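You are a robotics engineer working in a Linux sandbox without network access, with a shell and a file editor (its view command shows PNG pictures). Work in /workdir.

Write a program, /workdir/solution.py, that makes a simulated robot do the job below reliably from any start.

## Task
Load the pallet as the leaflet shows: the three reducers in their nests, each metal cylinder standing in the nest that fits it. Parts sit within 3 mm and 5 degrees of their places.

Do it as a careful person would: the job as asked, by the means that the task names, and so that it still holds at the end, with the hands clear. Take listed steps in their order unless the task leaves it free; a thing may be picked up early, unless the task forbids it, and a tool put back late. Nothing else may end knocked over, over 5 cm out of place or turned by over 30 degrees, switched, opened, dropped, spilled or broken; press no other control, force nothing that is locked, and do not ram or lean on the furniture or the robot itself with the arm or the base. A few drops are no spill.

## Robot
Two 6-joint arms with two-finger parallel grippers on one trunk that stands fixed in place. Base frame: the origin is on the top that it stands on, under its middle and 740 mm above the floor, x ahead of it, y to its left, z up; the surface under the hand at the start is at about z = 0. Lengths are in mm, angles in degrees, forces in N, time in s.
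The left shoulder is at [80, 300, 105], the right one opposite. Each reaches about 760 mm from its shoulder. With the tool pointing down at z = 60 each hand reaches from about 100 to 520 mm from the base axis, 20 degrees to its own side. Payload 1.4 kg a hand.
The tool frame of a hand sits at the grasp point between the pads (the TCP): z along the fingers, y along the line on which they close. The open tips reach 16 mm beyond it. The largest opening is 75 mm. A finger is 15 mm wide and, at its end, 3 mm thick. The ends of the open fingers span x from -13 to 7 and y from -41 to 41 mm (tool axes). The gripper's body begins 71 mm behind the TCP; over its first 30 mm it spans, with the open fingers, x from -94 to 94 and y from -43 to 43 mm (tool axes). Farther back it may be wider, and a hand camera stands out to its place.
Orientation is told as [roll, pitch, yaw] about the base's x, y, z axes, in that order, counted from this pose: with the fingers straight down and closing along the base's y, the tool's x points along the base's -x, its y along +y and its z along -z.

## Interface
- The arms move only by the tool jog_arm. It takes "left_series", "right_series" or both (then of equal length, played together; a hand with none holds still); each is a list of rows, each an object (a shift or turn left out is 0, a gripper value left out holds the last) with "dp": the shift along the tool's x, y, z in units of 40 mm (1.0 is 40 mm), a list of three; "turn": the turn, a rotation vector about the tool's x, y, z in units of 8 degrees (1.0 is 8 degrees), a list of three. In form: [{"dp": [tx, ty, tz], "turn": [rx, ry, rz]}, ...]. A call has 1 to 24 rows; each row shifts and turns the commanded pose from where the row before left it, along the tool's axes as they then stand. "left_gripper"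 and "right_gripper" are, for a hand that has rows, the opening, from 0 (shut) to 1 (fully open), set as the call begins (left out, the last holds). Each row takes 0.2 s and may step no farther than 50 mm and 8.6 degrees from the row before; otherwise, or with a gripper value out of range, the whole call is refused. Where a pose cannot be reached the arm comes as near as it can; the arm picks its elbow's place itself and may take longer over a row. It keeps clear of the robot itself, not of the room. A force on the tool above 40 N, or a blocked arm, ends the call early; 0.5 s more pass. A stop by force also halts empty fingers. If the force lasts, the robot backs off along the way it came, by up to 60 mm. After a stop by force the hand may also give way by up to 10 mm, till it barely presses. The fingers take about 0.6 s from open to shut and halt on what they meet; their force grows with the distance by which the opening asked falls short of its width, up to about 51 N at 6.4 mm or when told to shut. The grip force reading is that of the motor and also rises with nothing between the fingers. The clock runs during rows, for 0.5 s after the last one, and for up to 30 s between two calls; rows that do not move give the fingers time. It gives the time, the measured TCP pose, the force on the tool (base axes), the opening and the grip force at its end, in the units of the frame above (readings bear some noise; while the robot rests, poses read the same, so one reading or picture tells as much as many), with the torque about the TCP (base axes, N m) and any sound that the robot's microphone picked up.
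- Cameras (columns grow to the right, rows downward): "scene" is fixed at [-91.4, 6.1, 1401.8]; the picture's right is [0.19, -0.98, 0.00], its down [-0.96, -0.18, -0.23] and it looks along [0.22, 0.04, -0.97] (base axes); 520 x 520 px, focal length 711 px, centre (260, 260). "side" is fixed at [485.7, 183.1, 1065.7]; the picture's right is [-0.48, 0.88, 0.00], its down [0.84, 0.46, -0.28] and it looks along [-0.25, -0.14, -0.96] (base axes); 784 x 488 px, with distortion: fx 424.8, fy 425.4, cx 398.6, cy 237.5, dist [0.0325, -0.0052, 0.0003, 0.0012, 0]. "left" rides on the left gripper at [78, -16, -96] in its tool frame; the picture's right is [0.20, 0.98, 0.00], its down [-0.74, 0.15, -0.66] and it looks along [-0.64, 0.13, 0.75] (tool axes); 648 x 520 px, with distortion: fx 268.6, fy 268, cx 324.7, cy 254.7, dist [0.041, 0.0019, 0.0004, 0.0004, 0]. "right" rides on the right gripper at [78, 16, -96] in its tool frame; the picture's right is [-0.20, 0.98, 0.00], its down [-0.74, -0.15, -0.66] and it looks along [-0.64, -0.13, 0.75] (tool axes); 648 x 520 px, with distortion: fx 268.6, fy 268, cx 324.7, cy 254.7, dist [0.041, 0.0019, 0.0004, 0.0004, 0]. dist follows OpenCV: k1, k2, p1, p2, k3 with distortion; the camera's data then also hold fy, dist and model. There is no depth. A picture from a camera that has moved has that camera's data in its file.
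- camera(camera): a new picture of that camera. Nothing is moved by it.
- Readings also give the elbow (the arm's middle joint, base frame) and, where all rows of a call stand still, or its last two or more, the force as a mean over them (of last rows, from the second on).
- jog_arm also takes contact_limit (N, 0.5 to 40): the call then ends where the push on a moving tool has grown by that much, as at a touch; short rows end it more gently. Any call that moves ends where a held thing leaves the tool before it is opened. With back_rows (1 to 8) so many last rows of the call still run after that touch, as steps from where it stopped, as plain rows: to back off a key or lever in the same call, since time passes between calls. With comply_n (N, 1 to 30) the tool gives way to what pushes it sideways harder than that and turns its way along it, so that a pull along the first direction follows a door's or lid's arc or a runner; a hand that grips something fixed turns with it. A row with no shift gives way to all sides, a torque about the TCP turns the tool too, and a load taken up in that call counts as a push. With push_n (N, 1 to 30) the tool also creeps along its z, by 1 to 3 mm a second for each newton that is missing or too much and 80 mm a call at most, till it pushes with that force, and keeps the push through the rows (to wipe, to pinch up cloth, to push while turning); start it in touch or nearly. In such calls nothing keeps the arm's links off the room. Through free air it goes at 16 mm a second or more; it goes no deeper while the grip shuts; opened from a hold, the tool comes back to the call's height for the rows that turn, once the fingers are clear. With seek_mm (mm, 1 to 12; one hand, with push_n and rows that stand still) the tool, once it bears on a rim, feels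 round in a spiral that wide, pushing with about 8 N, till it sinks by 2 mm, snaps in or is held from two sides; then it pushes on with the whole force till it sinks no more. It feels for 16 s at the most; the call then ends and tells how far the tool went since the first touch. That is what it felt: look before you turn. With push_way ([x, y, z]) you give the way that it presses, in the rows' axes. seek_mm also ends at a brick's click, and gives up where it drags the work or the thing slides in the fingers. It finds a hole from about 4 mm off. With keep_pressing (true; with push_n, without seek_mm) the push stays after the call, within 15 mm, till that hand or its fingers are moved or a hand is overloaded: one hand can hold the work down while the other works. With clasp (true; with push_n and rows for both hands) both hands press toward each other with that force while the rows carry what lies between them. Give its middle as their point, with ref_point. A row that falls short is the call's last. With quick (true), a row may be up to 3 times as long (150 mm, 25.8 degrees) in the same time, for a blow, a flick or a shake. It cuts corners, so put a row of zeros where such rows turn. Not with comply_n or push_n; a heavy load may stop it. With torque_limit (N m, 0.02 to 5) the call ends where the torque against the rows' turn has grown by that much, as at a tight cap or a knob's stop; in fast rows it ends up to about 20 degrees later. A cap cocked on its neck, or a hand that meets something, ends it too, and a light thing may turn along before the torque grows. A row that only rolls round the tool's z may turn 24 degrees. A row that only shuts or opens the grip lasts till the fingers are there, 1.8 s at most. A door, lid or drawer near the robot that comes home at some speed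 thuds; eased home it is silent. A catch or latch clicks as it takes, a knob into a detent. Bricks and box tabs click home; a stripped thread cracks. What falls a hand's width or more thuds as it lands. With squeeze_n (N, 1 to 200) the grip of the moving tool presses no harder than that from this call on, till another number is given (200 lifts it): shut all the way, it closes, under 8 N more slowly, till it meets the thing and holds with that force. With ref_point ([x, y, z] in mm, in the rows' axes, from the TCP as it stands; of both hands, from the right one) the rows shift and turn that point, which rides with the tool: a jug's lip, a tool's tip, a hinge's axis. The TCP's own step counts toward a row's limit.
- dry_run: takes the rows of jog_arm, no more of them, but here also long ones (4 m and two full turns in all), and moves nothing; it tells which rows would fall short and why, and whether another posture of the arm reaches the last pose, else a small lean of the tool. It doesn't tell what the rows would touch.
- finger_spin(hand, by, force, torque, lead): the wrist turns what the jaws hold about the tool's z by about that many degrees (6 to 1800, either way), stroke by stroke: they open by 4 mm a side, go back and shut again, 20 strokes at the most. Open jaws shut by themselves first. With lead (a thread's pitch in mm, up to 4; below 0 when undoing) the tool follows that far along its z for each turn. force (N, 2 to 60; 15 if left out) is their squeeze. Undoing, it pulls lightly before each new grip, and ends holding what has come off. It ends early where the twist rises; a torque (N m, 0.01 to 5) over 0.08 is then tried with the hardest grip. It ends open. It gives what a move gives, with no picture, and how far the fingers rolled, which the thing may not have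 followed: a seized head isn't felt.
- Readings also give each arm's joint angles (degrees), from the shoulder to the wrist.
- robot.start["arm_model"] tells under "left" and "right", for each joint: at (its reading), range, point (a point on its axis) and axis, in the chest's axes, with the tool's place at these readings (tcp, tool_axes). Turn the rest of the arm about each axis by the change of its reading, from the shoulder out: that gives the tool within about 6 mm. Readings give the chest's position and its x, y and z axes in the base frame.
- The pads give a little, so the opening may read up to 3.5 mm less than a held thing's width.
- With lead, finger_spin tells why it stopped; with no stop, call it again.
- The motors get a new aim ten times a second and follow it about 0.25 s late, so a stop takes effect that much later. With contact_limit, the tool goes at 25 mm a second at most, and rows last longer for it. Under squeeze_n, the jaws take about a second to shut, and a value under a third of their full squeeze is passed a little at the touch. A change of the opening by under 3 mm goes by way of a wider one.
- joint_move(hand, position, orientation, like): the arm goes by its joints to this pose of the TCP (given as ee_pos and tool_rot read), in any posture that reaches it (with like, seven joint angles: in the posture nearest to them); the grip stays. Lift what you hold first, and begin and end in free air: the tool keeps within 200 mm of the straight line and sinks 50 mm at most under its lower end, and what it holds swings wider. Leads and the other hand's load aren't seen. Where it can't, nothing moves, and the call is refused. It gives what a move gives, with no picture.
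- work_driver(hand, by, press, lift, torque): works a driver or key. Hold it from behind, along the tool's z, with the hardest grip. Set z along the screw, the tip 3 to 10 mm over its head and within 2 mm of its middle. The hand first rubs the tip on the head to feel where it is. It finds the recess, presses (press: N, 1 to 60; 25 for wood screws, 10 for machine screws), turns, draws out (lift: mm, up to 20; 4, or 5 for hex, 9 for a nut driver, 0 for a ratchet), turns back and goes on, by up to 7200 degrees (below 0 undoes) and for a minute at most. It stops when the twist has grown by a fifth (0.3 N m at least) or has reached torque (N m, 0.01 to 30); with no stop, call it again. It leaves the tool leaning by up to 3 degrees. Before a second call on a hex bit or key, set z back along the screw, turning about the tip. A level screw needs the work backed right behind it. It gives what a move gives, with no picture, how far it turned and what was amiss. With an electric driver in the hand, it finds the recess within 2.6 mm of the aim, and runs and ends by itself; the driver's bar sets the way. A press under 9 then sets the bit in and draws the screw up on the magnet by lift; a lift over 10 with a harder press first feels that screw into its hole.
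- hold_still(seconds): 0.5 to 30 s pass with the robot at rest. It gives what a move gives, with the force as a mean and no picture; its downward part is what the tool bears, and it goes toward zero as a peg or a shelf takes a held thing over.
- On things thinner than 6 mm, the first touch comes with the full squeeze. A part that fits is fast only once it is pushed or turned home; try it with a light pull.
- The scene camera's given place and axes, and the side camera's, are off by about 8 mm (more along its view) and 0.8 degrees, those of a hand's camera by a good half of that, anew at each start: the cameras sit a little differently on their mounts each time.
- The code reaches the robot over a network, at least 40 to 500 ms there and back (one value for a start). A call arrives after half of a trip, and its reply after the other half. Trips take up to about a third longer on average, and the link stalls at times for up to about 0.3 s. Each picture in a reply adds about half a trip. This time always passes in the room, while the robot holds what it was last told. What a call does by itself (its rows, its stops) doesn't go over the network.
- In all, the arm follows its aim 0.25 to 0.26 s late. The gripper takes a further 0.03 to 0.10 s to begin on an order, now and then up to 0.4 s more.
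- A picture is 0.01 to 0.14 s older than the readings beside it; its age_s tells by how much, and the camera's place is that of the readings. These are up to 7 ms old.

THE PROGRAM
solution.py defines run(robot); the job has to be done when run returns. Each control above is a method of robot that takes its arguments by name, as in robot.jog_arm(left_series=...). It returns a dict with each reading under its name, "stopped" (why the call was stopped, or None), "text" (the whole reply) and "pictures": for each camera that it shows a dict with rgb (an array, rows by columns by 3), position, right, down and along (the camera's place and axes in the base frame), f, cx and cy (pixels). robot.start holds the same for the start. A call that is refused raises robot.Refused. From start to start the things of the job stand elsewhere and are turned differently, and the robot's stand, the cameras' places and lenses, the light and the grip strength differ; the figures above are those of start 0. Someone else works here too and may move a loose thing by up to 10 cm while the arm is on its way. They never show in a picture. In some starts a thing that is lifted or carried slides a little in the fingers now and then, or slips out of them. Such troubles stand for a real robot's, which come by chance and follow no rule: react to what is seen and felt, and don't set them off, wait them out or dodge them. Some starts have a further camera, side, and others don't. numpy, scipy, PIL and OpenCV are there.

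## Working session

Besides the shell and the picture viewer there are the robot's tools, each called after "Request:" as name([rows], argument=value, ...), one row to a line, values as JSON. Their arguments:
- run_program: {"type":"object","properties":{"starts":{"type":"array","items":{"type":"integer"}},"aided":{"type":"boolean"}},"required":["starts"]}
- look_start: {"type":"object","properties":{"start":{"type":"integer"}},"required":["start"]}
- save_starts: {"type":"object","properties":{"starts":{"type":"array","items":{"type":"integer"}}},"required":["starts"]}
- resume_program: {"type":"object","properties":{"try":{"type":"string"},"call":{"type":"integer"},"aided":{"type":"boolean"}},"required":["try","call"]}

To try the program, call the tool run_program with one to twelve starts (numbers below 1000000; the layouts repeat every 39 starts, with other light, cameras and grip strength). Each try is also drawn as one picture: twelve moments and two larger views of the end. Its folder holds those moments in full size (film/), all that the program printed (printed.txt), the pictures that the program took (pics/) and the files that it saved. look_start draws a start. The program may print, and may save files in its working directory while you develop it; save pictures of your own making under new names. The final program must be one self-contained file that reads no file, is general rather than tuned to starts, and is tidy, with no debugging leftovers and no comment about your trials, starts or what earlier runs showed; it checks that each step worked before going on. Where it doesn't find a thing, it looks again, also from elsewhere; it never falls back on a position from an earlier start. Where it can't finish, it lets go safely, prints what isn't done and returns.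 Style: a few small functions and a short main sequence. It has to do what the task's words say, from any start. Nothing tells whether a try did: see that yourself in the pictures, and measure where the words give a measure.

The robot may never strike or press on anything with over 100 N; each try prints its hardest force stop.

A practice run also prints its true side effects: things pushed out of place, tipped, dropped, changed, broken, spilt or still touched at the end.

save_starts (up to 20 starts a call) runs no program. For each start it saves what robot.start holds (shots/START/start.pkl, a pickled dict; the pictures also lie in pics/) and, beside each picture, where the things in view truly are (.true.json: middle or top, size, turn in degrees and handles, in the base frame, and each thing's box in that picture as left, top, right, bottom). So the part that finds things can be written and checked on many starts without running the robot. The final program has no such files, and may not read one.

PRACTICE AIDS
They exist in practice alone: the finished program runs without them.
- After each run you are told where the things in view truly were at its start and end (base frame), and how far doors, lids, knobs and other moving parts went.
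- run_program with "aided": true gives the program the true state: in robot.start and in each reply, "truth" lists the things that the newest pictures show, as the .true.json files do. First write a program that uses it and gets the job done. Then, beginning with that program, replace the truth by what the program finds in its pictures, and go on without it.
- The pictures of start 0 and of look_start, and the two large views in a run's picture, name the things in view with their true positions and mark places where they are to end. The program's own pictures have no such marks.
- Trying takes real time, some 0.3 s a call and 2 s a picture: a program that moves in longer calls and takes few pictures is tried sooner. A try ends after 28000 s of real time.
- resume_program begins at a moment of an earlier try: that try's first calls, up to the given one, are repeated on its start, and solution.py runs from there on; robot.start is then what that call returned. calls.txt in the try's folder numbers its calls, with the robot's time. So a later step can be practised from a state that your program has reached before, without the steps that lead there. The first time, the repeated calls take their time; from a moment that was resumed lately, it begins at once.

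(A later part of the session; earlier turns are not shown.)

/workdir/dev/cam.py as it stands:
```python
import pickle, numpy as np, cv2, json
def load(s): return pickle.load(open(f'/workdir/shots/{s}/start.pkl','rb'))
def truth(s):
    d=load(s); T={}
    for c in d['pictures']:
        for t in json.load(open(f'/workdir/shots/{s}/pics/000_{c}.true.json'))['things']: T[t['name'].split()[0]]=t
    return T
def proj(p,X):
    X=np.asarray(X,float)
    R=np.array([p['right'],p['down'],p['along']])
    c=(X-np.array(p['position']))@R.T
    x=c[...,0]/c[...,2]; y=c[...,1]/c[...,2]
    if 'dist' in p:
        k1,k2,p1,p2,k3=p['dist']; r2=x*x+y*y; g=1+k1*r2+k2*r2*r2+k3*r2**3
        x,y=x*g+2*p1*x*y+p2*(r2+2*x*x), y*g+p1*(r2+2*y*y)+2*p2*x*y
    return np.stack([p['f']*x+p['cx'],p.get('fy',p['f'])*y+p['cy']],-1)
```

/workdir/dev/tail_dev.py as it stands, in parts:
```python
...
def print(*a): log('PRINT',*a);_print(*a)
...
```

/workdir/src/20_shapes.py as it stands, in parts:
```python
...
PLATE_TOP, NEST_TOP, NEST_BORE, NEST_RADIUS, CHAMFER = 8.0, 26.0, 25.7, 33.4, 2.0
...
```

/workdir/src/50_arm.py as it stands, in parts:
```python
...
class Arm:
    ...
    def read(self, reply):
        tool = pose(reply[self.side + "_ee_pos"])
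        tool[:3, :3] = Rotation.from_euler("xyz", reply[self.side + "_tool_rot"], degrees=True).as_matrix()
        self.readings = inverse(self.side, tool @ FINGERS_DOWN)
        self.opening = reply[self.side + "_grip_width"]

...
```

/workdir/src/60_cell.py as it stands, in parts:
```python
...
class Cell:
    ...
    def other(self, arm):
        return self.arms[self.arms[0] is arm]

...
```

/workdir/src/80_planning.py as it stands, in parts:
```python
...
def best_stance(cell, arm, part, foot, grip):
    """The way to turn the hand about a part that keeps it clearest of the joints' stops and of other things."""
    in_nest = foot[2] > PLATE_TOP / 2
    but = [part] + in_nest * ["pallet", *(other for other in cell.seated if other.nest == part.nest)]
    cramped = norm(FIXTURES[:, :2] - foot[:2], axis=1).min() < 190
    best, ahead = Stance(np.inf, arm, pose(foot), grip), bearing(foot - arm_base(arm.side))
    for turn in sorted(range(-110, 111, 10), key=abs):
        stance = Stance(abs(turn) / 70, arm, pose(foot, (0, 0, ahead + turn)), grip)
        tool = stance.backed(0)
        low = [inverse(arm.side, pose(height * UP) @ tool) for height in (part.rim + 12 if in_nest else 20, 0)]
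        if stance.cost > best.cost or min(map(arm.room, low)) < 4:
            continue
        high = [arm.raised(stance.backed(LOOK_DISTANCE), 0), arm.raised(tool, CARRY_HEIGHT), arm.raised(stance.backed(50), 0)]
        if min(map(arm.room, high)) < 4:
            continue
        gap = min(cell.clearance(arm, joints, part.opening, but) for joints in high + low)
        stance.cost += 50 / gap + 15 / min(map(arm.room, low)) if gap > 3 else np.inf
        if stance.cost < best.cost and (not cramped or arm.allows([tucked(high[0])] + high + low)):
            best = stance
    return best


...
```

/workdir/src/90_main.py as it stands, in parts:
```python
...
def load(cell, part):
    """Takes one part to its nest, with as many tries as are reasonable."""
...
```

```bash
cd /workdir && cat src/85_handling.py src/90_main.py dev/tail_dev.py dev/build.sh
```

```text
# ---------------------------------------------------------------- picking and placing

def track(view, part, frame, doubt, in_front=()):
    """Fits a part that is within a few millimetres of frame."""
    pivot = frame @ pose(part.height / 2 * UP)
    shifts = np.arange(-6, 7, 2)
    frame = view.search(part.outline, frame, pivot, [shifts, shifts, shifts[1::2] / 2, 0, 0, 0], blur=1)
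    return view.fit(part.outline, frame, doubt, pivot, (4, 3, 2, 2), in_front=in_front)


def spot_part(cell, view, part, frame):
    """The pose of a part in a picture from some way off; it may have been moved since it was last seen."""
    shifts = np.stack(np.meshgrid(*[np.arange(-135, 136, 3.0)] * 2, 0), -1).reshape(-1, 3)
    spots = frame[:3, 3] + shifts
    possible = (norm(shifts, axis=1) < 15) | cell.free(spots, part.radius - 10, [part])
    shifts = shifts[possible & view.shows(spots + part.height * UP)]
    scores = likeness(view, part, frame[:3, 3] + shifts) - 0.1 * (norm(shifts, axis=1) > 15)
    if scores.max(initial=0) < 0.2:
        raise Trouble(f"the {part.name} is no longer where it was seen")
    log("spot", scores.max(), shifts[scores.argmax()])
    return pose(shifts[scores.argmax()]) @ frame


def pick(cell, part, stance):
    """Grips a part, steering the fingers around it by sight, and lifts it."""
    arm = stance.arm
    cell.park(cell.other(arm))
    arm.set_opening(part.opening)
    cell.travel(arm, arm.raised(stance.backed(LOOK_DISTANCE), 0))
    view = arm.look()
    stance.frame = spot_part(cell, view, part, stance.frame)
    if norm(stance.frame[:3, 3] - cell.feet[part]) > 20:
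        cell.note(part, stance.frame[:3, 3])
        return False
    for distance in (50, 22, 0, 0, 0):
        fit = track(view, part, stance.frame, (5, 5, 3, 0.4, 0.4, 0.01), cell.tubes(but=[part]))
        log("pick", distance, fit.share, fit.frame[:3, 3], (inv(view.tool) @ fit.frame @ stance.grip)[:3, 3])
        if fit.share < 0.3:
            raise Trouble(f"the {part.name} is no longer where it was seen")
        stance.frame = pose(fit.frame[:3, 3] - stance.frame[:3, 3]) @ stance.frame
        if norm(stance.backed(0)[:3, 3] - view.tool[:3, 3]) < 1.3:
            break
        arm.reach(forward(arm.side, arm.raised(stance.backed(distance), 0)) if distance > 30 else stance.backed(distance),
                  tolerance=0.8 + distance / 8)
        view = arm.look()
    arm.set_opening(0)
    log("grip", arm.opening, 2 * part.radius)
    if not -5 < arm.opening - 2 * part.radius < 2:
        raise Trouble(f"the fingers did not close on the {part.name}")
    arm.part, arm.held = part, inv(stance.grip)
    del cell.feet[part]
    log("lag", arm.lag.mean(0))
    arm.move(arm.raised(stance.backed(0), 40), pace=0.5)
    arm.move(arm.raised(stance.backed(0), CARRY_HEIGHT))
    log("lag", arm.lag.mean(0), arm.tool[:3, 3] - stance.backed(0)[:3, 3])
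    return True


def look_with_load(arm):
    """A picture that measures anew how the part sits in the fingers, and then has that part masked."""
    view, part = arm.look(), arm.part
    bare = copy(view)
    bare.hidden = view.border
    frame = view.tool @ arm.held
    pivot = pose(view.tool[:3, 3] - frame[:3, 3]) @ frame
    slides = [np.arange(-9, 10, 1.5), 0, np.arange(-18, 7, 1.5), 0, np.arange(-12, 13, 3), 0]
    stayed, slid = (bare.fit(part.outline, start, (3, 1, 3, 0.4, 1.5, 0.01), pivot, (5, 3, 2, 2))
                    for start in (frame, bare.search(part.outline, frame, pivot, slides, blur=1)))
    fit = slid if slid.share > stayed.share + 0.1 else stayed
    log("held", stayed.share, slid.share, (inv(frame) @ fit.frame)[:3, 3], rotation_vector(inv(frame) @ fit.frame))
    if fit.share < 0.3:
        raise Trouble(f"the {part.name} is not seen in the fingers")
    arm.held = inv(view.tool) @ fit.frame
    view.hide(apply(fit.frame, part.rims(16)))
    return view


def track_pallet(cell, view, part, pallet):
    """The pallet's pose in a close picture."""
    pivot, shifts = pallet @ pose(NESTS[part.nest]), np.arange(-8, 9, 2)
    pallet = view.search(pallet_outline, pallet, pivot, [shifts, shifts, shifts[2:7:2] / 2, 0, 0, 0], blur=1)
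    seated = [tube + np.r_[x, y, 0, 0, z, z] for other in cell.seated for tube in other.tubes
              for x, y, z in [apply(pallet, NESTS[other.nest])]]
    fit = view.fit(pallet_outline, pallet, (4, 4, 3, 0.5, 0.5, 1), pivot, (5, 3, 2, 2), signed=True, in_front=seated)
    log("pallet", fit.share, fit.count, (inv(cell.pallet) @ fit.frame @ pose(NESTS[part.nest]))[:3, 3] - NESTS[part.nest],
        rotation_vector(inv(cell.pallet) @ fit.frame))
    if fit.share < 0.5 or fit.count < 30:
        raise Trouble("the pallet is no longer where it was seen")
    return fit.frame


def upright(frame, ground, foot):
    """A part's frame stood upright on this foot in the ground's frame, keeping its heading."""
    return ground @ pose(foot, (0, 0, bearing((inv(ground) @ frame)[:, 0])))


def carry(cell, arm, foot):
    stance = best_stance(cell, arm, arm.part, foot, inv(arm.held))
    if stance.cost == np.inf:
        raise Trouble(f"the {arm.part.name} cannot be set down as it is held")
    cell.travel(arm, arm.raised(stance.backed(0), CARRY_HEIGHT))
    return stance.frame


def let_go(cell, arm):
    """Opens the fingers and draws them back; gives the pose in which the part was left."""
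    part, frame = arm.part, arm.tool @ arm.held
    arm.set_opening(part.opening)
    arm.part = None
    cell.note(part, frame[:3, 3])
    arm.move(arm.raised(arm.tool @ pose((0, 0, -45)), 0), pace=0.6)
    return frame


def back_off(arm):
    """Raises the hand till its fingers are above all parts."""
    rise = CARRY_HEIGHT + 25 - arm.tool[2, 3]
    if rise > 0:
        arm.move(arm.raised(arm.tool @ pose((0, 0, -rise)), 10))


def set_down(cell, arm, spot):
    """Stands the held part on the table."""
    part, frame = arm.part, carry(cell, arm, spot)
    for height in (20, 6):
        look_with_load(arm)
        arm.reach(pose(height * UP) @ frame @ inv(arm.held), tolerance=2)
    arm.move(inverse(arm.side, pose(-2.5 * UP) @ frame @ inv(arm.held)), pace=0.2, free=False)
    let_go(cell, arm)
    cell.note(part, spot)
    back_off(arm)


def insert(cell, arm):
    """Lines the held part up over its nest by sight, lowers it in, lets go and checks that it is seated."""
    part, pallet, nest = arm.part, cell.pallet, NESTS[arm.part.nest]
    frame = carry(cell, arm, cell.seat(part))
    height, over, failures = None, part.rim + 5, 0
    for _ in range(22):
        view = look_with_load(arm)
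        pallet = track_pallet(cell, view, part, pallet)
        miss = apply(inv(pallet) @ view.tool @ arm.held, (0, 0, 0)) - nest
        log("   insert", height, miss)
        if miss[2] < 1.2:
            break
        if miss[2] < part.rim - 3:                              # it is in its hole
            if height < 0:
                break
            height = -1.5
        elif height is None:
            height = part.rim + 22
        elif height == over and norm(miss[:2]) < 0.9 and miss[2] < over + 2:
            height = part.rim - 6
        else:
            height = over
        tool = upright(frame, pallet, nest + height * UP) @ inv(arm.held)
        if height > part.rim + 12:
            arm.reach(forward(arm.side, arm.raised(tool, 0)), tolerance=3)
        elif height > part.rim:
            arm.reach(tool, tolerance=0.6)
        else:
            arm.move(inverse(arm.side, tool), pace=0.15, free=False)
    if miss[2] > part.rim - 3:
        raise Trouble(f"the {part.name} does not go into its nest")
    let_go(cell, arm)
    view = arm.look()
    good = is_seated(cell, view, part, pallet)
    back_off(arm)
    if good:
        cell.note(part, cell.seat(part))
        cell.seated.append(part)


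def is_seated(cell, view, part, pallet):
    frame = pallet @ pose(NESTS[part.nest])
    masked = copy(view)
    masked.hidden = view.hidden.copy()
    masked.hide(apply(frame, part.rims(16)))
    frame = track_pallet(cell, masked, part, pallet) @ pose(NESTS[part.nest])
    below = [(x, y, 0, radius, z, z + part.rim) for x, y, z in [frame[:3, 3]] for radius in [NEST_RADIUS - 4]]
    below = np.array(below) + (0, 0, part.radius + 1 if not part.bore else 26, 0, 0, 0)
    fit = track(view, part, frame, (2, 2, 4, 1.5, 1.5, 0.01), np.r_[below, cell.tubes(but=[part, *cell.seated])])
    miss = inv(frame) @ fit.frame
    log("seated", fit.share, fit.count, miss[:3, 3], rotation_vector(miss))
    return fit.share > 0.3 and norm(miss[:3, 3]) < 3.5


# ---------------------------------------------------------------- the job

def recover(cell, part):
    """After a trouble: leaves both hands empty and raised."""
    for arm in cell.arms:
        if arm.part and arm.opening > 2 * arm.part.radius - 6:
            arm.move(arm.raised(arm.tool, max(CARRY_HEIGHT - (arm.tool @ arm.held)[2, 3], 0)), pace=0.5)
            set_down(cell, arm, open_spots(cell, arm.part, [arm])[0])
        else:
            arm.part = None
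            cell.feet.pop(part, None)
            arm.set_opening(max(arm.opening, part.opening))
            back_off(arm)


def load(cell, part):
    """Takes one part to its nest, with as many tries as are reasonable."""
    for _ in range(8):
        try:
            if part not in cell.feet:
                find_part(cell, part, sweep(cell, 6))
            stance, spot = plan(cell, part)
            log("PLAN", part.name, stance.arm.side, stance.cost, spot)
            if not pick(cell, part, stance):
                continue
            if spot is None:
                insert(cell, stance.arm)
            else:
                set_down(cell, stance.arm, spot)
            if part in cell.seated:
                return
        except Trouble as trouble:
            print(f"Trying again: {trouble}.")
            recover(cell, part)
    raise Trouble(f"the {part.name} could not be loaded")


def run(robot):
    cell = Cell(robot)
    try:
        survey(cell)
        for part in PARTS:
            load(cell, part)
        for arm in cell.arms:
            cell.park(arm)
    except Trouble as trouble:
        print(f"Stopped: {trouble}.")
    missing = [part.name for part in PARTS if part not in cell.seated]
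    print("Not done: " + ", ".join(missing) if missing else "The pallet is loaded.")


import pickle
_LOG=[]
def log(*a):
    f=lambda x:(np.array2string(x,precision=1,suppress_small=True,floatmode='fixed') if isinstance(x,np.ndarray) else f'{x:.2f}' if isinstance(x,(float,np.floating)) else str(x))
    _LOG.append(f'[{len(_SPY.log)}] '+' '.join(map(f,a)))
class Spy:
    def __init__(s,robot): s.r=robot;s.start=robot.start;s.log=[];s.Refused=robot.Refused
    def __getattr__(s,n):
        def f(**k):
            r=getattr(s.r,n)(**k);s.log.append((n,k,{a:b for a,b in r.items() if a!='text' or n!='camera'}))
            if r.get('stopped'):log('STOP',r['text'])
            return r
        return f
_run=run;_print=print
def print(*a): log('PRINT',*a);_print(*a)
def run(robot):
    global _SPY
    _SPY=Spy(robot)
    try: _run(_SPY)
    finally:
        open('trace.txt','w').write('\n'.join(_LOG))
        pickle.dump((_SPY.start,_SPY.log),open('log.pkl','wb'))
cd /workdir; cat src/*.py dev/tail_dev.py > solution.py; python3 -c "import solution"
```

```bash
cd /workdir && python3 - <<'E'
p='src/80_planning.py';s=open(p).read()
s=s.replace('''    but = [part] + in_nest * ["pallet", *(other for other in cell.seated if other.nest == part.nest)]
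''','''    but = [part, "pallet", *(other for other in cell.seated if other.nest == part.nest)] if in_nest else [part]
''')
open(p,'w').write(s)
E
sh dev/build.sh; ls runs; du -sh runs; df -h /workdir | tail -1
```

```text
003_start11
004_start0
005_start1
005_start14
005_start7
006_start7
007_start7
008_start14
009_start29
009_start5
010_start12
010_start13
010_start19
010_start2
010_start21
010_start24
010_start3
010_start32
010_start34
010_start36
010_start6
010_start9
011_start30
012_start1
1.1G	runs
/dev/vda        252G  2.7G   79G   4% /
```

Request:
run_program(starts=[1], aided=true)

```text
start 1: the program ran to its end; ended at 636 s after 447 calls; force stops 0; side effects: none; picture: runs/013_start1/film.png
truly, at the start (base frame, mm): loading pallet middle [254.0, -24.0, 16.0], turned -107.0 degrees; blue reducer middle [493.0, 12.0, 16.0], turned 9.0 degrees; red reducer middle [254.0, 419.0, 16.0], turned -148.0 degrees; green reducer middle [317.0, 316.0, 16.0], turned -78.0 degrees; steel cylinder middle [419.0, -67.0, 29.0], turned -110.0 degrees; copper cylinder middle [415.0, -393.0, 38.0], turned -147.0 degrees; aluminium cylinder middle [281.0, -320.0, 35.0], turned -179.0 degrees; brass cylinder middle [450.0, -457.0, 33.0], turned 38.0 degrees; leaflet middle [654.0, 4.0, 133.0], turned -87.0 degrees
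truly, at the end (base frame, mm): loading pallet middle [254.0, -24.0, 16.0], turned -107.0 degrees; blue reducer middle [296.0, 84.0, 30.0], turned 2.0 degrees; red reducer middle [272.0, 6.0, 30.0], turned 117.0 degrees; green reducer middle [225.0, -152.0, 30.0], turned -152.0 degrees; steel cylinder middle [297.0, 84.0, 43.0], turned -106.0 degrees; copper cylinder middle [273.0, 6.0, 52.0], turned -27.0 degrees; aluminium cylinder middle [248.0, -73.0, 49.0], turned -125.0 degrees; brass cylinder middle [224.0, -153.0, 47.0], turned 70.0 degrees
The pallet is loaded.
```

View /workdir/runs/013_start1/film.png

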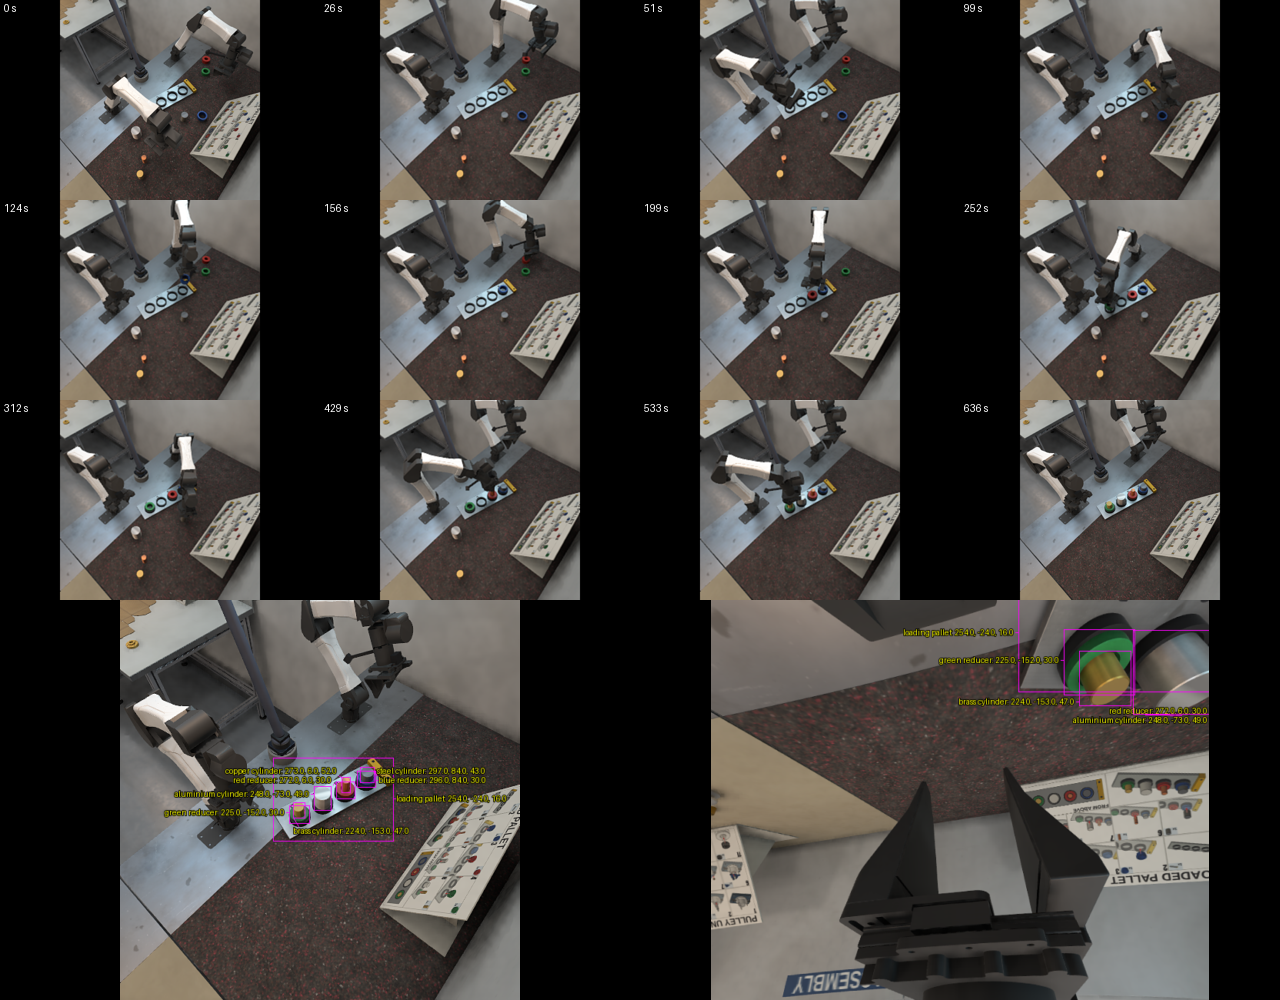

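```bash
cd /workdir; cat runs/013_start1/trace.txt | head -130; ls -la runs/013_start1 | head -20
```

```text
[47] PLAN blue reducer left 2.61 None
[50] spot 0.81 [3.0 6.0 0.0]
[50] pick 50 0.99 [507.3  19.5  -2.9] [ -5.4   9.6 120.6]
[52] pick 22 0.93 [507.9  21.3  -2.0] [-2.2  4.0 48.7]
[54] pick 0 0.89 [507.8  21.1  -2.1] [-0.3 -1.5 21.5]
[58] pick 0 0.92 [507.4  20.8  -1.7] [-1.3 -1.5 -1.0]
[62] pick 0 0.90 [506.7  20.0  -1.3] [ 1.5 -1.3  0.5]
[67] grip 56.40 58
[67] lag [ 0.1  0.6 -0.3 -0.2  0.0 -0.1]
[69] lag [ 0.1 -0.3 -0.5  0.0  0.1 -0.1] [ 0.1  0.6 90.5]
[71] held 0.89 0.84 [-1.2  1.7 -0.5] [0.4 0.6 0.0]
[71] pallet 0.90 361 [-2.1  0.8  2.8] [-0.1  0.2  0.1]
[71]    insert None [ -1.2  -0.5 105.5]
[75] held 0.86 0.76 [-0.2  0.1  0.1] [ 0.2  0.4 -0.0]
[75] pallet 0.87 233 [-1.5  0.7  3.6] [-0.1  0.2  0.2]
[75]    insert 40 [-2.4 -3.3 36.2]
[79] held 0.87 0.91 [-0.4  0.0  0.2] [ 0.1  0.1 -0.0]
[79] pallet 0.86 204 [-1.6  0.6  3.7] [-0.1  0.2  0.2]
[79]    insert 23 [-0.6 -0.3 23.6]
[81] held 0.52 0.36 [ 0.6 -0.1 -0.3] [-0.0 -0.5 -0.0]
[81] pallet 0.85 169 [-1.8  0.8  3.8] [-0.1  0.1  0.2]
[81]    insert 12 [-0.3 -0.5  9.7]
[83] held 0.52 0.39 [-0.0  0.2 -0.0] [0.1 0.0 0.0]
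[83] pallet 0.84 147 [-1.3  0.8  3.9] [-0.1  0.1  0.2]
[83]    insert -1.50 [-0.4 -0.4  0.8]
[86] pallet 0.84 219 [-1.6  1.1  3.3] [-0.1  0.2  0.2]
[86] seated 0.88 50 [-0.7 -1.2  1.2] [-0.9  0.0  0.0]
[87] PLAN red reducer left 2.06 None
[90] spot 0.79 [-3.0  0.0  0.0]
[90] pick 50 0.87 [254.9 426.1  -3.2] [ -3.0  -3.8 119.4]
[92] pick 22 0.96 [255.4 426.0  -2.7] [-3.4 -0.7 48.2]
[94] pick 0 0.84 [255.7 425.2  -2.4] [ 1.7 -1.4 22.3]
[96] pick 0 0.88 [255.7 425.4  -1.9] [-0.1  0.5 -0.6]
[97] grip 57.10 58
[97] lag [ 0.2  0.0 -0.1 -0.2 -0.4 -0.1]
[99] lag [ 0.0 -0.0 -0.2 -0.0 -0.2 -0.2] [  1.8  -0.9 105.5]
[101] held 0.76 0.78 [-0.5  1.5  0.6] [0.3 1.2 0.0]
[101] pallet 0.94 300 [-1.7  3.7  3.7] [ 0.0 -0.2  0.1]
[101]    insert None [ -0.6  -6.5 102.0]
[105] held 0.89 0.89 [-0.3  0.1  0.2] [0.2 0.2 0.0]
[105] pallet 0.86 202 [-1.0  3.2  4.8] [ 0.1 -0.1  0.1]
[105]    insert 40 [ 0.8  3.2 39.5]
[109] held 0.86 0.86 [-0.3  0.1  0.1] [ 0.1  0.1 -0.0]
[109] pallet 0.82 160 [-0.7  2.7  4.8] [ 0.1 -0.2  0.1]
[109]    insert 23 [-0.5  1.4 24.3]
[113] held 0.83 0.84 [ 0.1  0.0 -0.0] [ 0.1 -0.1 -0.0]
[113] pallet 0.84 159 [-0.3  2.7  5.2] [ 0.1 -0.2  0.1]
[113]    insert 23 [-0.6  1.1 23.3]
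[117] held 0.83 0.83 [-0.1 -0.0  0.1] [ 0.1  0.1 -0.0]
[117] pallet 0.85 161 [-0.5  2.4  5.0] [ 0.0 -0.2  0.0]
[117]    insert 23 [-0.1  0.5 24.2]
[119] held 0.62 0.40 [-0.3 -0.0  0.1] [-0.0  0.0 -0.0]
[119] pallet 0.85 141 [-1.1  3.1  5.2] [-0.0 -0.2  0.2]
[119]    insert 12 [-0.7 -0.6 10.3]
[121] held 0.49 0.49 [ 0.6  0.2 -0.4] [ 0.0 -0.8  0.0]
[121] pallet 0.87 135 [-0.8  3.0  5.3] [-0.0 -0.2  0.2]
[121]    insert -1.50 [-0.9 -0.6  0.5]
[124] pallet 0.88 191 [-1.7  3.3  4.6] [-0.0 -0.1  0.2]
[124] seated 0.96 43 [-0.9 -0.6  0.6] [ 0.2  0.0 -0.0]
[125] PLAN green reducer left 2.01 None
[128] spot 0.82 [0.0 0.0 0.0]
[128] pick 50 0.95 [322.9 325.0  -4.8] [ -1.4  -1.4 122.8]
[130] pick 22 0.83 [322.6 324.1  -3.7] [-5.3 -2.5 45.5]
[132] pick 0 0.84 [323.0 323.3  -3.0] [-0.3 -1.7 19.4]
[135] pick 0 0.90 [323.3 323.9  -2.9] [0.2 0.5 0.2]
[136] grip 56.80 58
[136] lag [-0.2 -0.3 -0.1 -0.3 -0.2 -0.1]
[138] lag [-0.1  0.2 -0.3 -0.0 -0.1  0.0] [  0.4   0.6 107.2]
[141] held 0.82 0.84 [-0.9  1.5  0.4] [0.2 1.2 0.0]
[141] pallet 0.90 155 [-3.4  8.7  6.7] [ 0.1 -0.4  0.3]
[141]    insert None [  6.5  -5.7 102.4]
[144] held 0.86 0.86 [-0.2  0.2  0.1] [0.1 0.4 0.0]
[144] pallet 0.87 126 [-2.6  7.4  8.0] [ 0.1 -0.4  0.3]
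[144]    insert 40 [-1.1  1.4 38.7]
[148] held 0.72 0.74 [-0.2 -0.0  0.1] [ 0.1 -0.2 -0.0]
[148] pallet 0.90 112 [-2.4  6.7  8.6] [ 0.2 -0.5  0.2]
[148]    insert 23 [-2.5 -0.4 16.4]
[152] held 0.75 0.70 [-0.1  0.1 -0.0] [0.0 0.3 0.0]
[152] pallet 0.84 116 [-2.3  6.4  8.5] [ 0.2 -0.4  0.1]
[152]    insert 23 [ 0.9  2.6 23.8]
[156] held 0.79 0.71 [-0.0  0.0 -0.0] [ 0.0  0.2 -0.0]
[156] pallet 0.85 113 [-2.1  6.7  8.9] [ 0.2 -0.5  0.2]
[156]    insert 23 [ 0.5  0.6 23.7]
[158] held 0.83 0.81 [ 0.1 -0.0  0.1] [-0.0 -0.2 -0.0]
[158] pallet 0.90 110 [-2.2  6.9  8.6] [ 0.2 -0.4  0.2]
[158]    insert 12 [ 0.7  0.7 16.2]
[162] held 0.74 0.74 [-0.2  0.0  0.1] [0.0 0.2 0.0]
[162] pallet 0.85 115 [-2.1  7.0  8.6] [ 0.1 -0.4  0.2]
[162]    insert 23 [ 1.1  1.4 24.6]
[166] held 0.82 0.83 [ 0.1  0.0 -0.1] [-0.0 -0.2  0.0]
[166] pallet 0.86 111 [-2.2  6.7  8.4] [ 0.2 -0.4  0.2]
[166]    insert 23 [-0.0  0.6 23.0]
[168] held 0.89 0.89 [ 0.1  0.0 -0.1] [ 0.0 -0.1  0.0]
[168] pallet 0.92 110 [-1.7  6.4  8.4] [ 0.2 -0.4  0.2]
[168]    insert 12 [ 1.6  1.9 17.4]
[172] held 0.82 0.82 [-0.2 -0.0  0.2] [-0.0  0.4 -0.0]
[172] pallet 0.89 124 [-1.7  6.1  8.3] [ 0.2 -0.4  0.1]
[172]    insert 23 [ 1.1  1.3 26.1]
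[176] held 0.76 0.78 [-0.2 -0.0  0.1] [-0.0  0.4 -0.0]
[176] pallet 0.85 115 [-2.0  6.7  8.3] [ 0.2 -0.3  0.2]
[176]    insert 23 [ 3.4  2.8 27.7]
[180] held 0.81 0.82 [ 0.1  0.0 -0.1] [ 0.0 -0.3  0.0]
[180] pallet 0.90 111 [-2.3  6.7  8.4] [ 0.2 -0.4  0.3]
[180]    insert 23 [-0.2  0.3 22.0]
[182] held 0.53 0.51 [-0.2 -0.1  0.1] [-0.0 -0.2 -0.0]
[182] pallet 0.94 118 [-2.0  6.8  9.0] [ 0.2 -0.5  0.2]
[182]    insert 12 [-1.8 -1.1  6.9]
[184] held 0.53 0.36 [ 0.1  0.0 -0.1] [-0.1  0.1  0.0]
[184] pallet 0.95 118 [-1.9  6.7  8.6] [ 0.1 -0.5  0.2]
[184]    insert -1.50 [-1.6 -1.0  0.8]
[187] pallet 0.84 117 [-2.5  7.2  8.0] [ 0.1 -0.5  0.2]
[187] seated 0.82 53 [-1.5 -1.1  0.6] [-1.1  0.6  0.0]
[188] PLAN steel cylinder left 2.11 None
[191] spot 0.58 [3.0 6.0 0.0]
[191] pick 50 0.77 [434.2 -60.4  -0.3] [  4.3   3.0 114.3]
[193] pick 22 0.76 [434.5 -59.8   0.9] [-6.4  1.4 46.6]
[195] pick 0 0.66 [435.2 -59.3   0.5] [ 2.6  1.4 22.5]
[199] pick 0 0.82 [435.1 -59.5   0.6] [ 6.0 -0.7  3.7]
[203] pick 0 0.78 [434.6 -60.0   0.6] [-1.3 -0.9 -0.4]
[208] grip 39.40 40
[208] lag [-0.1 -0.2 -0.1 -0.0 -0.0 -0.0]
[210] lag [-0.1 -1.8 -2.1 -0.6 -0.0 -0.0] [-2.6  4.0 87.0]
[212] held 0.23 0.71 [-3.7  1.3 -4.9] [ 0.1 -4.4 -0.0]
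[212] pallet 0.97 243 [-1.3  2.0  2.4] [-0.0 -0.0  0.1]
[212]    insert None [ -6.8 -11.7 103.5]
[214] held 0.59 0.65 [-0.5  0.1 -0.0] [ 0.1  1.6 -0.0]
[214] pallet 0.94 200 [-1.9  1.2  3.3] [-0.1 -0.0  0.1]
[214]    insert 54 [ 1.3  2.1 50.7]
[218] held 0.65 0.72 [-0.6  0.1 -0.0] [ 0.1  2.0 -0.0]
[218] pallet 0.94 187 [-2.1  1.2  3.7] [-0.1  0.0  0.2]
total 149636
drwxr-xr-x  4 agent agent      4096 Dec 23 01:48 .
drwxr-xr-x 27 agent agent      4096 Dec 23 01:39 ..
-rw-r--r--  1 agent agent      8633 Jan  1  1970 calls.txt
drwxr-xr-x  2 agent agent      4096 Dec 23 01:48 film
-rw-r--r--  1 agent agent   1270795 Jan  1  1970 film.png
-rw-r--r--  1 agent agent 151831247 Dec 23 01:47 log.pkl
drwxr-xr-x  2 agent agent     12288 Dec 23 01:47 pics
-rw-r--r--  1 agent agent        22 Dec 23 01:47 printed.txt
-rw-r--r--  1 agent agent     59036 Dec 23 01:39 solution.py
-rw-r--r--  1 agent agent     15682 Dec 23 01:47 trace.txt
```

```bash
cd /workdir && cat runs/013_start1/trace.txt | tail -n +131 | grep -v "pallet " | cut -c1-90; head -5 runs/013_start1/calls.txt; cat dev/replay.py dev/sol.py; ls -la --time-style=full-iso runs/013_start1/pics | sed -n '4,6p;$p'
```

```text
[218]    insert 37 [ 0.7  0.8 37.8]
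[222] held 0.74 0.70 [-0.3 -0.0 -0.1] [-0.1  1.1  0.0]
[222]    insert 37 [-1.7 -0.9 36.5]
[226] held 0.65 0.67 [-0.9 -0.1  1.1] [ 0.2  0.4 -0.0]
[226]    insert 37 [ 1.2 -0.2 39.1]
[230] held 0.76 0.76 [ 0.8  0.0 -1.1] [-0.1  0.1  0.0]
[230]    insert 37 [-1.0  1.1 35.4]
[234] held 0.76 0.73 [ 0.0 -0.0 -0.1] [-0.1  0.3  0.0]
[234]    insert 37 [-1.4  0.1 35.4]
[238] held 0.79 0.78 [-0.1 -0.0 -0.0] [-0.1  0.4  0.0]
[238]    insert 37 [ 1.0  0.2 37.6]
[242] held 0.76 0.75 [-0.0 -0.0 -0.1] [-0.2  0.3  0.0]
[242]    insert 37 [-0.7 -0.4 36.6]
[244] held 0.52 0.52 [-1.6 -0.1  0.2] [-0.0  0.4 -0.0]
[244]    insert 26 [-2.0 -2.5 25.4]
[246] held 0.37 0.39 [ 0.6  0.1 -0.1] [-0.1 -0.0  0.0]
[246]    insert -1.50 [-1.3 -1.3  1.7]
[249] seated 0.80 39 [-1.2 -0.8  2.3] [0.2 0.2 0.0]
[249] PLAN copper cylinder right 2.10 None
[253] spot 0.57 [0.0 9.0 0.0]
[253] pick 50 0.95 [ 423.5 -396.6   -4.3] [ -6.0   1.4 121.5]
[255] pick 22 0.91 [ 422.5 -395.2   -3.8] [-1.5 -1.0 51.8]
[257] pick 0 0.79 [ 421.6 -395.5   -3.0] [-1.6  0.6 22.0]
[261] pick 0 0.79 [ 422.5 -397.5   -5.1] [-3.0 -0.3  1.9]
[264] pick 0 0.78 [ 422.4 -397.2   -5.1] [-0.9 -0.4 -0.2]
[265] grip 24.50 25.00
[265] lag [ 0.0 -0.7  0.1 -0.3  0.2  0.0]
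[267] lag [ 0.1 -1.1 -0.5 -0.6  1.0  0.0] [ -0.8   1.6 104.1]
[270] held 0.70 0.80 [-1.9  0.3  1.2] [-0.0  4.3 -0.0]
[270]    insert None [14.9 -0.7 97.2]
[273] held 0.81 0.81 [ 0.3 -0.1  0.2] [-0.1 -1.7  0.0]
[273]    insert 54 [-2.0  3.4 52.7]
[277] held 0.82 0.84 [-0.3 -0.0 -0.3] [-0.2  1.5  0.0]
[277]    insert 37 [ 0.7  4.0 35.4]
[281] held 0.78 0.78 [0.1 0.0 0.2] [-0.1 -1.4  0.0]
[281]    insert 37 [ 2.8  1.2 34.2]
[283] held 0.82 0.84 [-0.3 -0.0 -0.2] [-0.0  1.6 -0.0]
[283]    insert 37 [-0.8  0.9 36.2]
[287] held 0.80 0.80 [ 0.2 -0.0  0.2] [ 0.0 -1.4 -0.0]
[287]    insert 37 [-0.1  2.1 36.1]
[291] held 0.82 0.82 [-0.2  0.1 -0.2] [0.0 1.3 0.0]
[291]    insert 37 [-1.9  1.1 38.7]
[295] held 0.80 0.83 [0.1 0.0 0.2] [ 0.0 -1.4 -0.0]
[295]    insert 37 [-1.3  0.9 37.3]
[299] held 0.79 0.83 [-0.1 -0.0 -0.2] [-0.0  1.2 -0.0]
[299]    insert 37 [-0.8  0.4 36.7]
[301] held 0.59 0.56 [-3.2  0.3  0.1] [ 0.2 -0.5  0.0]
[301]    insert 26 [ 4.2 -1.4 24.6]
[303] held 0.41 0.35 [-0.9  0.1  0.3] [ 0.1  1.5 -0.0]
[303]    insert -1.50 [ 2.7 -0.6  0.7]
[306] seated 0.91 51 [-2.5  1.0  0.6] [-0.1  0.1  0.0]
[307] PLAN aluminium cylinder right 1.84 None
[310] spot 0.81 [-3.0 -3.0  0.0]
[310] pick 50 0.99 [ 289.2 -323.4   -2.8] [  1.9  -4.6 117.8]
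[312] pick 22 1.00 [ 288.6 -322.6   -3.0] [ 5.9  1.3 48.2]
[314] pick 0 0.94 [ 288.3 -322.6   -3.0] [ 1.1  1.0 21.3]
[316] pick 0 0.87 [ 288.0 -322.2   -2.8] [-0.4  0.3 -0.5]
[317] grip 49.60 50
[317] lag [ 0.0  0.0 -0.1  0.0  0.1  0.0]
[319] lag [ 0.0 -0.4 -0.6 -0.8  0.1  0.2] [ -0.3  -0.4 104.6]
[321] held 0.74 0.80 [0.2 0.3 0.4] [-0.1  0.6  0.0]
[321]    insert None [ -2.1   1.2 104.0]
[324] held 0.75 0.73 [-0.4 -0.0  0.3] [-0.3  0.6  0.0]
[324]    insert 40 [-1.2  1.8 37.6]
[328] held 0.78 0.78 [ 0.0 -0.1 -0.0] [-0.2 -0.1  0.0]
[328]    insert 23 [ 1.7 -0.2 22.2]
[331] held 0.77 0.77 [ 0.0 -0.0 -0.0] [-0.1  0.0  0.0]
[331]    insert 23 [-0.0  0.7 22.6]
[333] held 0.56 0.52 [ 2.6 -0.7 -0.9] [-0.1 -0.9 -0.0]
[333]    insert 12 [-1.0  0.9 11.9]
[335] held 0.49 0.46 [-2.5  0.6  1.0] [0.0 0.4 0.0]
[335]    insert -1.50 [ 1.6 -1.4  1.8]
[338] seated 0.93 56 [ 1.7 -1.4  2.1] [ 0.2  0.2 -0.0]
[339] PLAN brass cylinder right 1.59 None
[342] spot 0.65 [-3.0 -3.0  0.0]
[342] pick 50 0.99 [ 457.0 -461.6   -4.8] [ -3.1  -2.7 125.1]
[344] pick 22 0.99 [ 456.0 -462.1   -4.6] [ 2.1 -2.0 50.2]
[346] pick 0 0.99 [ 455.9 -461.8   -4.5] [ 1.6  0.5 21.9]
[350] pick 0 0.87 [ 455.7 -461.4   -4.3] [-0.2  1.2  0.5]
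[351] grip 31.60 32
[351] lag [-0.1  0.4 -0.1 -0.0  0.1  0.0]
[353] lag [-0.1 -0.8 -1.2 -0.4  0.1  0.1] [-0.6  0.6 95.8]
[355] held 0.78 0.80 [ 0.5  0.3 -0.6] [-0.4 -0.1  0.0]
[355]    insert None [  2.4  -0.3 103.5]
[359] held 0.79 0.78 [-0.3 -0.1  0.2] [-0.2  0.1  0.0]
[359]    insert 54 [-0.8  1.2 53.6]
[363] held 0.71 0.71 [ 0.1 -0.0 -0.1] [-0.0  0.1  0.0]
[363]    insert 37 [ 2.9 -0.1 33.2]
[367] held 0.68 0.73 [-0.1 -0.0 -0.0] [-0.0  0.1  0.0]
[367]    insert 37 [ 2.1  0.1 36.4]
[371] held 0.74 0.79 [-0.1 -0.0  0.0] [-0.0  0.1 -0.0]
[371]    insert 37 [ 1.8 -0.8 35.3]
[375] held 0.77 0.77 [-0.3  0.0  0.4] [0.0 0.1 0.0]
[375]    insert 37 [ 1.3  1.5 36.3]
[377] held 0.75 0.77 [ 0.1 -0.0 -0.2] [ 0.0  0.1 -0.0]
[377]    insert 37 [ 1.2  1.7 36.6]
[381] held 0.77 0.80 [ 0.2 -0.0 -0.3] [-0.0 -0.1 -0.0]
[381]    insert 37 [ 0.5  2.0 36.2]
[385] held 0.76 0.80 [ 0.0 -0.0 -0.0] [-0.0 -0.1 -0.0]
[385]    insert 37 [-1.2  0.6 37.4]
[387] held 0.74 0.75 [-0.4  0.1  0.5] [0.0 0.1 0.0]
[387]    insert 37 [ 1.1  0.5 37.1]
[391] held 0.69 0.74 [ 0.2  0.0 -0.2] [ 0.0 -0.0  0.0]
[391]    insert 37 [ 1.0  1.3 36.1]
[393] held 0.80 0.82 [ 0.0 -0.0 -0.0] [ 0.1  0.0 -0.0]
[393]    insert 37 [ 0.9  1.4 36.3]
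[395] held 0.75 0.83 [ 0.0 -0.0 -0.0] [-0.0  0.1  0.0]
[395]    insert 37 [ 0.8  1.5 36.4]
[399] held 0.82 0.80 [ 0.1 -0.0 -0.1] [-0.0 -0.1  0.0]
[399]    insert 37 [ 0.6  1.5 36.9]
[401] held 0.85 0.79 [-0.0 -0.0  0.0] [-0.0  0.1 -0.0]
[401]    insert 37 [ 0.2  0.8 37.0]
[403] held 0.58 0.59 [ 4.5  0.1 -0.7] [-0.0 -0.2  0.0]
[403]    insert 26 [-3.1  2.7 24.3]
[405] held 0.42 0.49 [-1.3 -0.3 -0.6] [-0.1 -0.3 -0.0]
[405]    insert -1.50 [-0.1  0.6  0.3]
[408] seated 0.96 46 [ 3.3 -1.8  2.7] [-0.0  0.0 -0.0]
[409] PLAN brass cylinder right 2.24 None
[412] spot 0.55 [ 0.0 -3.0  0.0]
[412] pick 50 0.98 [ 235.4 -153.1   11.1] [  2.3   0.3 113.2]
[414] pick 22 1.00 [ 234.4 -153.1   11.8] [ 2.5  3.6 48.5]
[416] pick 0 0.96 [ 233.8 -153.2   12.0] [ 0.4  4.8 22.8]
[419] pick 0 0.85 [ 234.1 -152.4   11.6] [-1.4  1.5  0.3]
[423] pick 0 0.90 [ 234.0 -152.9   12.0] [-1.3 -0.2  0.3]
[427] grip 31.60 32
[427] lag [-0.4  0.0  0.0 -0.4 -0.0 -0.3]
[429] lag [-0.4 -0.8 -0.3 -0.5 -0.0 -0.3] [  1.3   0.9 103.3]
[431] held 0.82 0.82 [0.6 1.0 0.1] [ 0.2 -0.1  0.0]
[431]    insert None [ 6.3 -3.0 98.1]
[434] held 0.81 0.81 [-0.4 -0.0  0.3] [-0.0  0.2  0.0]
[434]    insert 54 [-0.3  2.8 53.4]
[438] held 0.73 0.78 [-0.0 -0.1 -0.1] [-0.1  0.1  0.0]
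[438]    insert 37 [ 0.0  0.9 36.2]
[440] held 0.58 0.60 [ 4.1  0.1 -1.0] [ 0.1 -0.8 -0.0]
[440]    insert 26 [-2.6  2.5 24.9]
[442] held 0.40 0.65 [22.9  0.3  9.0] [ -0.1 -11.8   0.0]
[442]    insert -1.50 [-20.3  13.5   9.6]
[445] seated 0.98 48 [0.4 0.7 0.5] [-0.1  0.6 -0.0]
1 3.3 s jog_arm
2 6.7 s jog_arm
3 10.1 s jog_arm
4 10.3 s camera
5 12.3 s jog_arm
from sol import *
from cam import truth
import glob
class R: pass
def load_run(s,run=None):
    f=sorted(glob.glob(f'/workdir/runs/{run or "0*"}_start{s}/log.pkl'))[-1]
    r=R();r.start,log=pickle.load(open(f,'rb'));cell=Cell(r);fixed=[];views=[]
    A={a.side:a for a in cell.arms}
    for n,k,rep in log:
        if n=='camera':
            c=k['camera'];p=rep['pictures'][c]
            if c in A:
                a=A[c];a.readings=inverse(c,camera_pose(p)@inv(a.given_mount));views.append(HandView(p,a))
            else: fixed.append(View(p))
        elif 'left_ee_pos' in rep:
            for a in cell.arms:a.read(rep)
    return cell,fixed,views
def ready(s):
    cell,fixed,views=load_run(s);tr=truth(s)
    cell.pallet,cell.leaflet,C=pickle.load(open(f'/tmp/cal{s}.pkl','rb'))
    for a,c in zip(cell.arms,C):a.offsets,a.mount=c
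    for v in views:v.update()
    t=tr['loading'];X=cell.pallet@inv(flat_pose(*t['centre'][:2],t['yaw']))
    true={p:apply(X,[*tr[p.name.split()[0]]['centre'][:2],0]) for p in PARTS}
    return cell,fixed,views,true
import glob as _g
exec(compile(''.join(open(f).read() for f in sorted(_g.glob('/workdir/src/*.py'))),'/workdir/solution.py','exec'))
import pickle
def log(*a): pass
np.set_printoptions(suppress=True,linewidth=200,precision=2)
def overlay(view,edges,im=None,sc=1,col=(0,255,0)):
    if im is None: im=cv2.resize((255*(view.image[:,:,::-1].clip(0,255)/255)**.7).astype(np.uint8),None,fx=sc,fy=sc,interpolation=cv2.INTER_CUBIC)
    px=view.pixels(edges[:,0]);hid=view.sample(view.hidden,px)
    for p,h in zip(px,hid): cv2.circle(im,(int((p[0]+.5)*sc),int((p[1]+.5)*sc)),1 if sc>1 else 0,(0,0,255) if h else col,-1)
    return im
def sheet(ims,cols,name='a'):
    H=max(i.shape[0] for i in ims);W=max(i.shape[1] for i in ims)
    ims=[cv2.copyMakeBorder(i,0,H-i.shape[0],0,W-i.shape[1],0) for i in ims]
    while len(ims)%cols: ims.append(ims[0]*0)
    cv2.imwrite(f'/workdir/view/{name}.png',np.vstack([np.hstack(ims[i:i+cols]) for i in range(0,len(ims),cols)]))
-rw-r--r-- 1 agent agent    271 1970-01-01 00:00:00.000000000 +0000 000_left.json
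-rw-r--r-- 1 agent agent 422384 1970-01-01 00:00:00.000000000 +0000 000_left.png
-rw-r--r-- 1 agent agent    272 1970-01-01 00:00:00.000000000 +0000 000_right.json
-rw-r--r-- 1 agent agent 506128 1970-01-01 00:00:00.000000000 +0000 491_right.png
```

```bash
cd /workdir
python3 - <<'E'
import json,glob
t=json.load(open(sorted(glob.glob('/workdir/shots/1/**/*.true.json',recursive=True))[0]))
print(json.dumps(t)[:900])
E
awk '{t=$2; d=t-p; p=t; s[$4]+=d; n[$4]++} END{for(k in s) print k,n[k],s[k]}' runs/013_start1/calls.txt; ls runs/013_start1/pics | grep png | head -40 | tr '\n' ' '
```

```text
{"time_s": 0.0, "things": [{"name": "loading pallet", "centre": [254.0, -24.0, 16.0], "size": [385.0, 110.0, 32.0], "yaw": -107.0, "tilt": 0, "foot_top_z": [0.0, 32.0], "box": [-14, -28, 96, 32]}, {"name": "blue reducer", "centre": [493.0, 12.0, 16.0], "size": [58.0, 58.0, 32.0], "yaw": 9.0, "tilt": 0, "foot_top_z": [0.0, 32.0], "box": [-18, 165, 11, 224]}, {"name": "red reducer", "centre": [254.0, 419.0, 16.0], "size": [58.0, 58.0, 32.0], "yaw": -148.0, "tilt": 0, "foot_top_z": [0.0, 32.0], "box": [651, -30, 681, -14]}, {"name": "green reducer", "centre": [317.0, 316.0, 16.0], "size": [58.0, 58.0, 32.0], "yaw": -78.0, "tilt": 0, "foot_top_z": [0.0, 32.0], "box": [359, -16, 493, 99]}, {"name": "steel cylinder", "centre": [419.0, -67.0, 29.0], "size": [40.0, 40.0, 58.0], "yaw": -110.0, "tilt": 0, "foot_top_z": [0.0, 58.0]}, {"name": "copper cylinder", "centre": [415.0, -393.0, 38.0], "siz
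camera 145 23
jog_arm 302 612.5
000_left.png 000_right.png 000_scene.png 000_side.png 005_left.png 008_left.png 010_left.png 012_left.png 015_left.png 017_left.png 020_left.png 022_left.png 026_right.png 029_right.png 031_right.png 033_right.png 036_right.png 038_right.png 041_right.png 043_right.png 044_scene.png 045_side.png 049_right.png 052_right.png 056_left.png 058_left.png 062_left.png 065_left.png 067_left.png 072_left.png 077_left.png 081_left.png 088_left.png 092_left.png 097_left.png 099_left.png 102_left.png 105_left.png 110_left.png 112_left.png 
```

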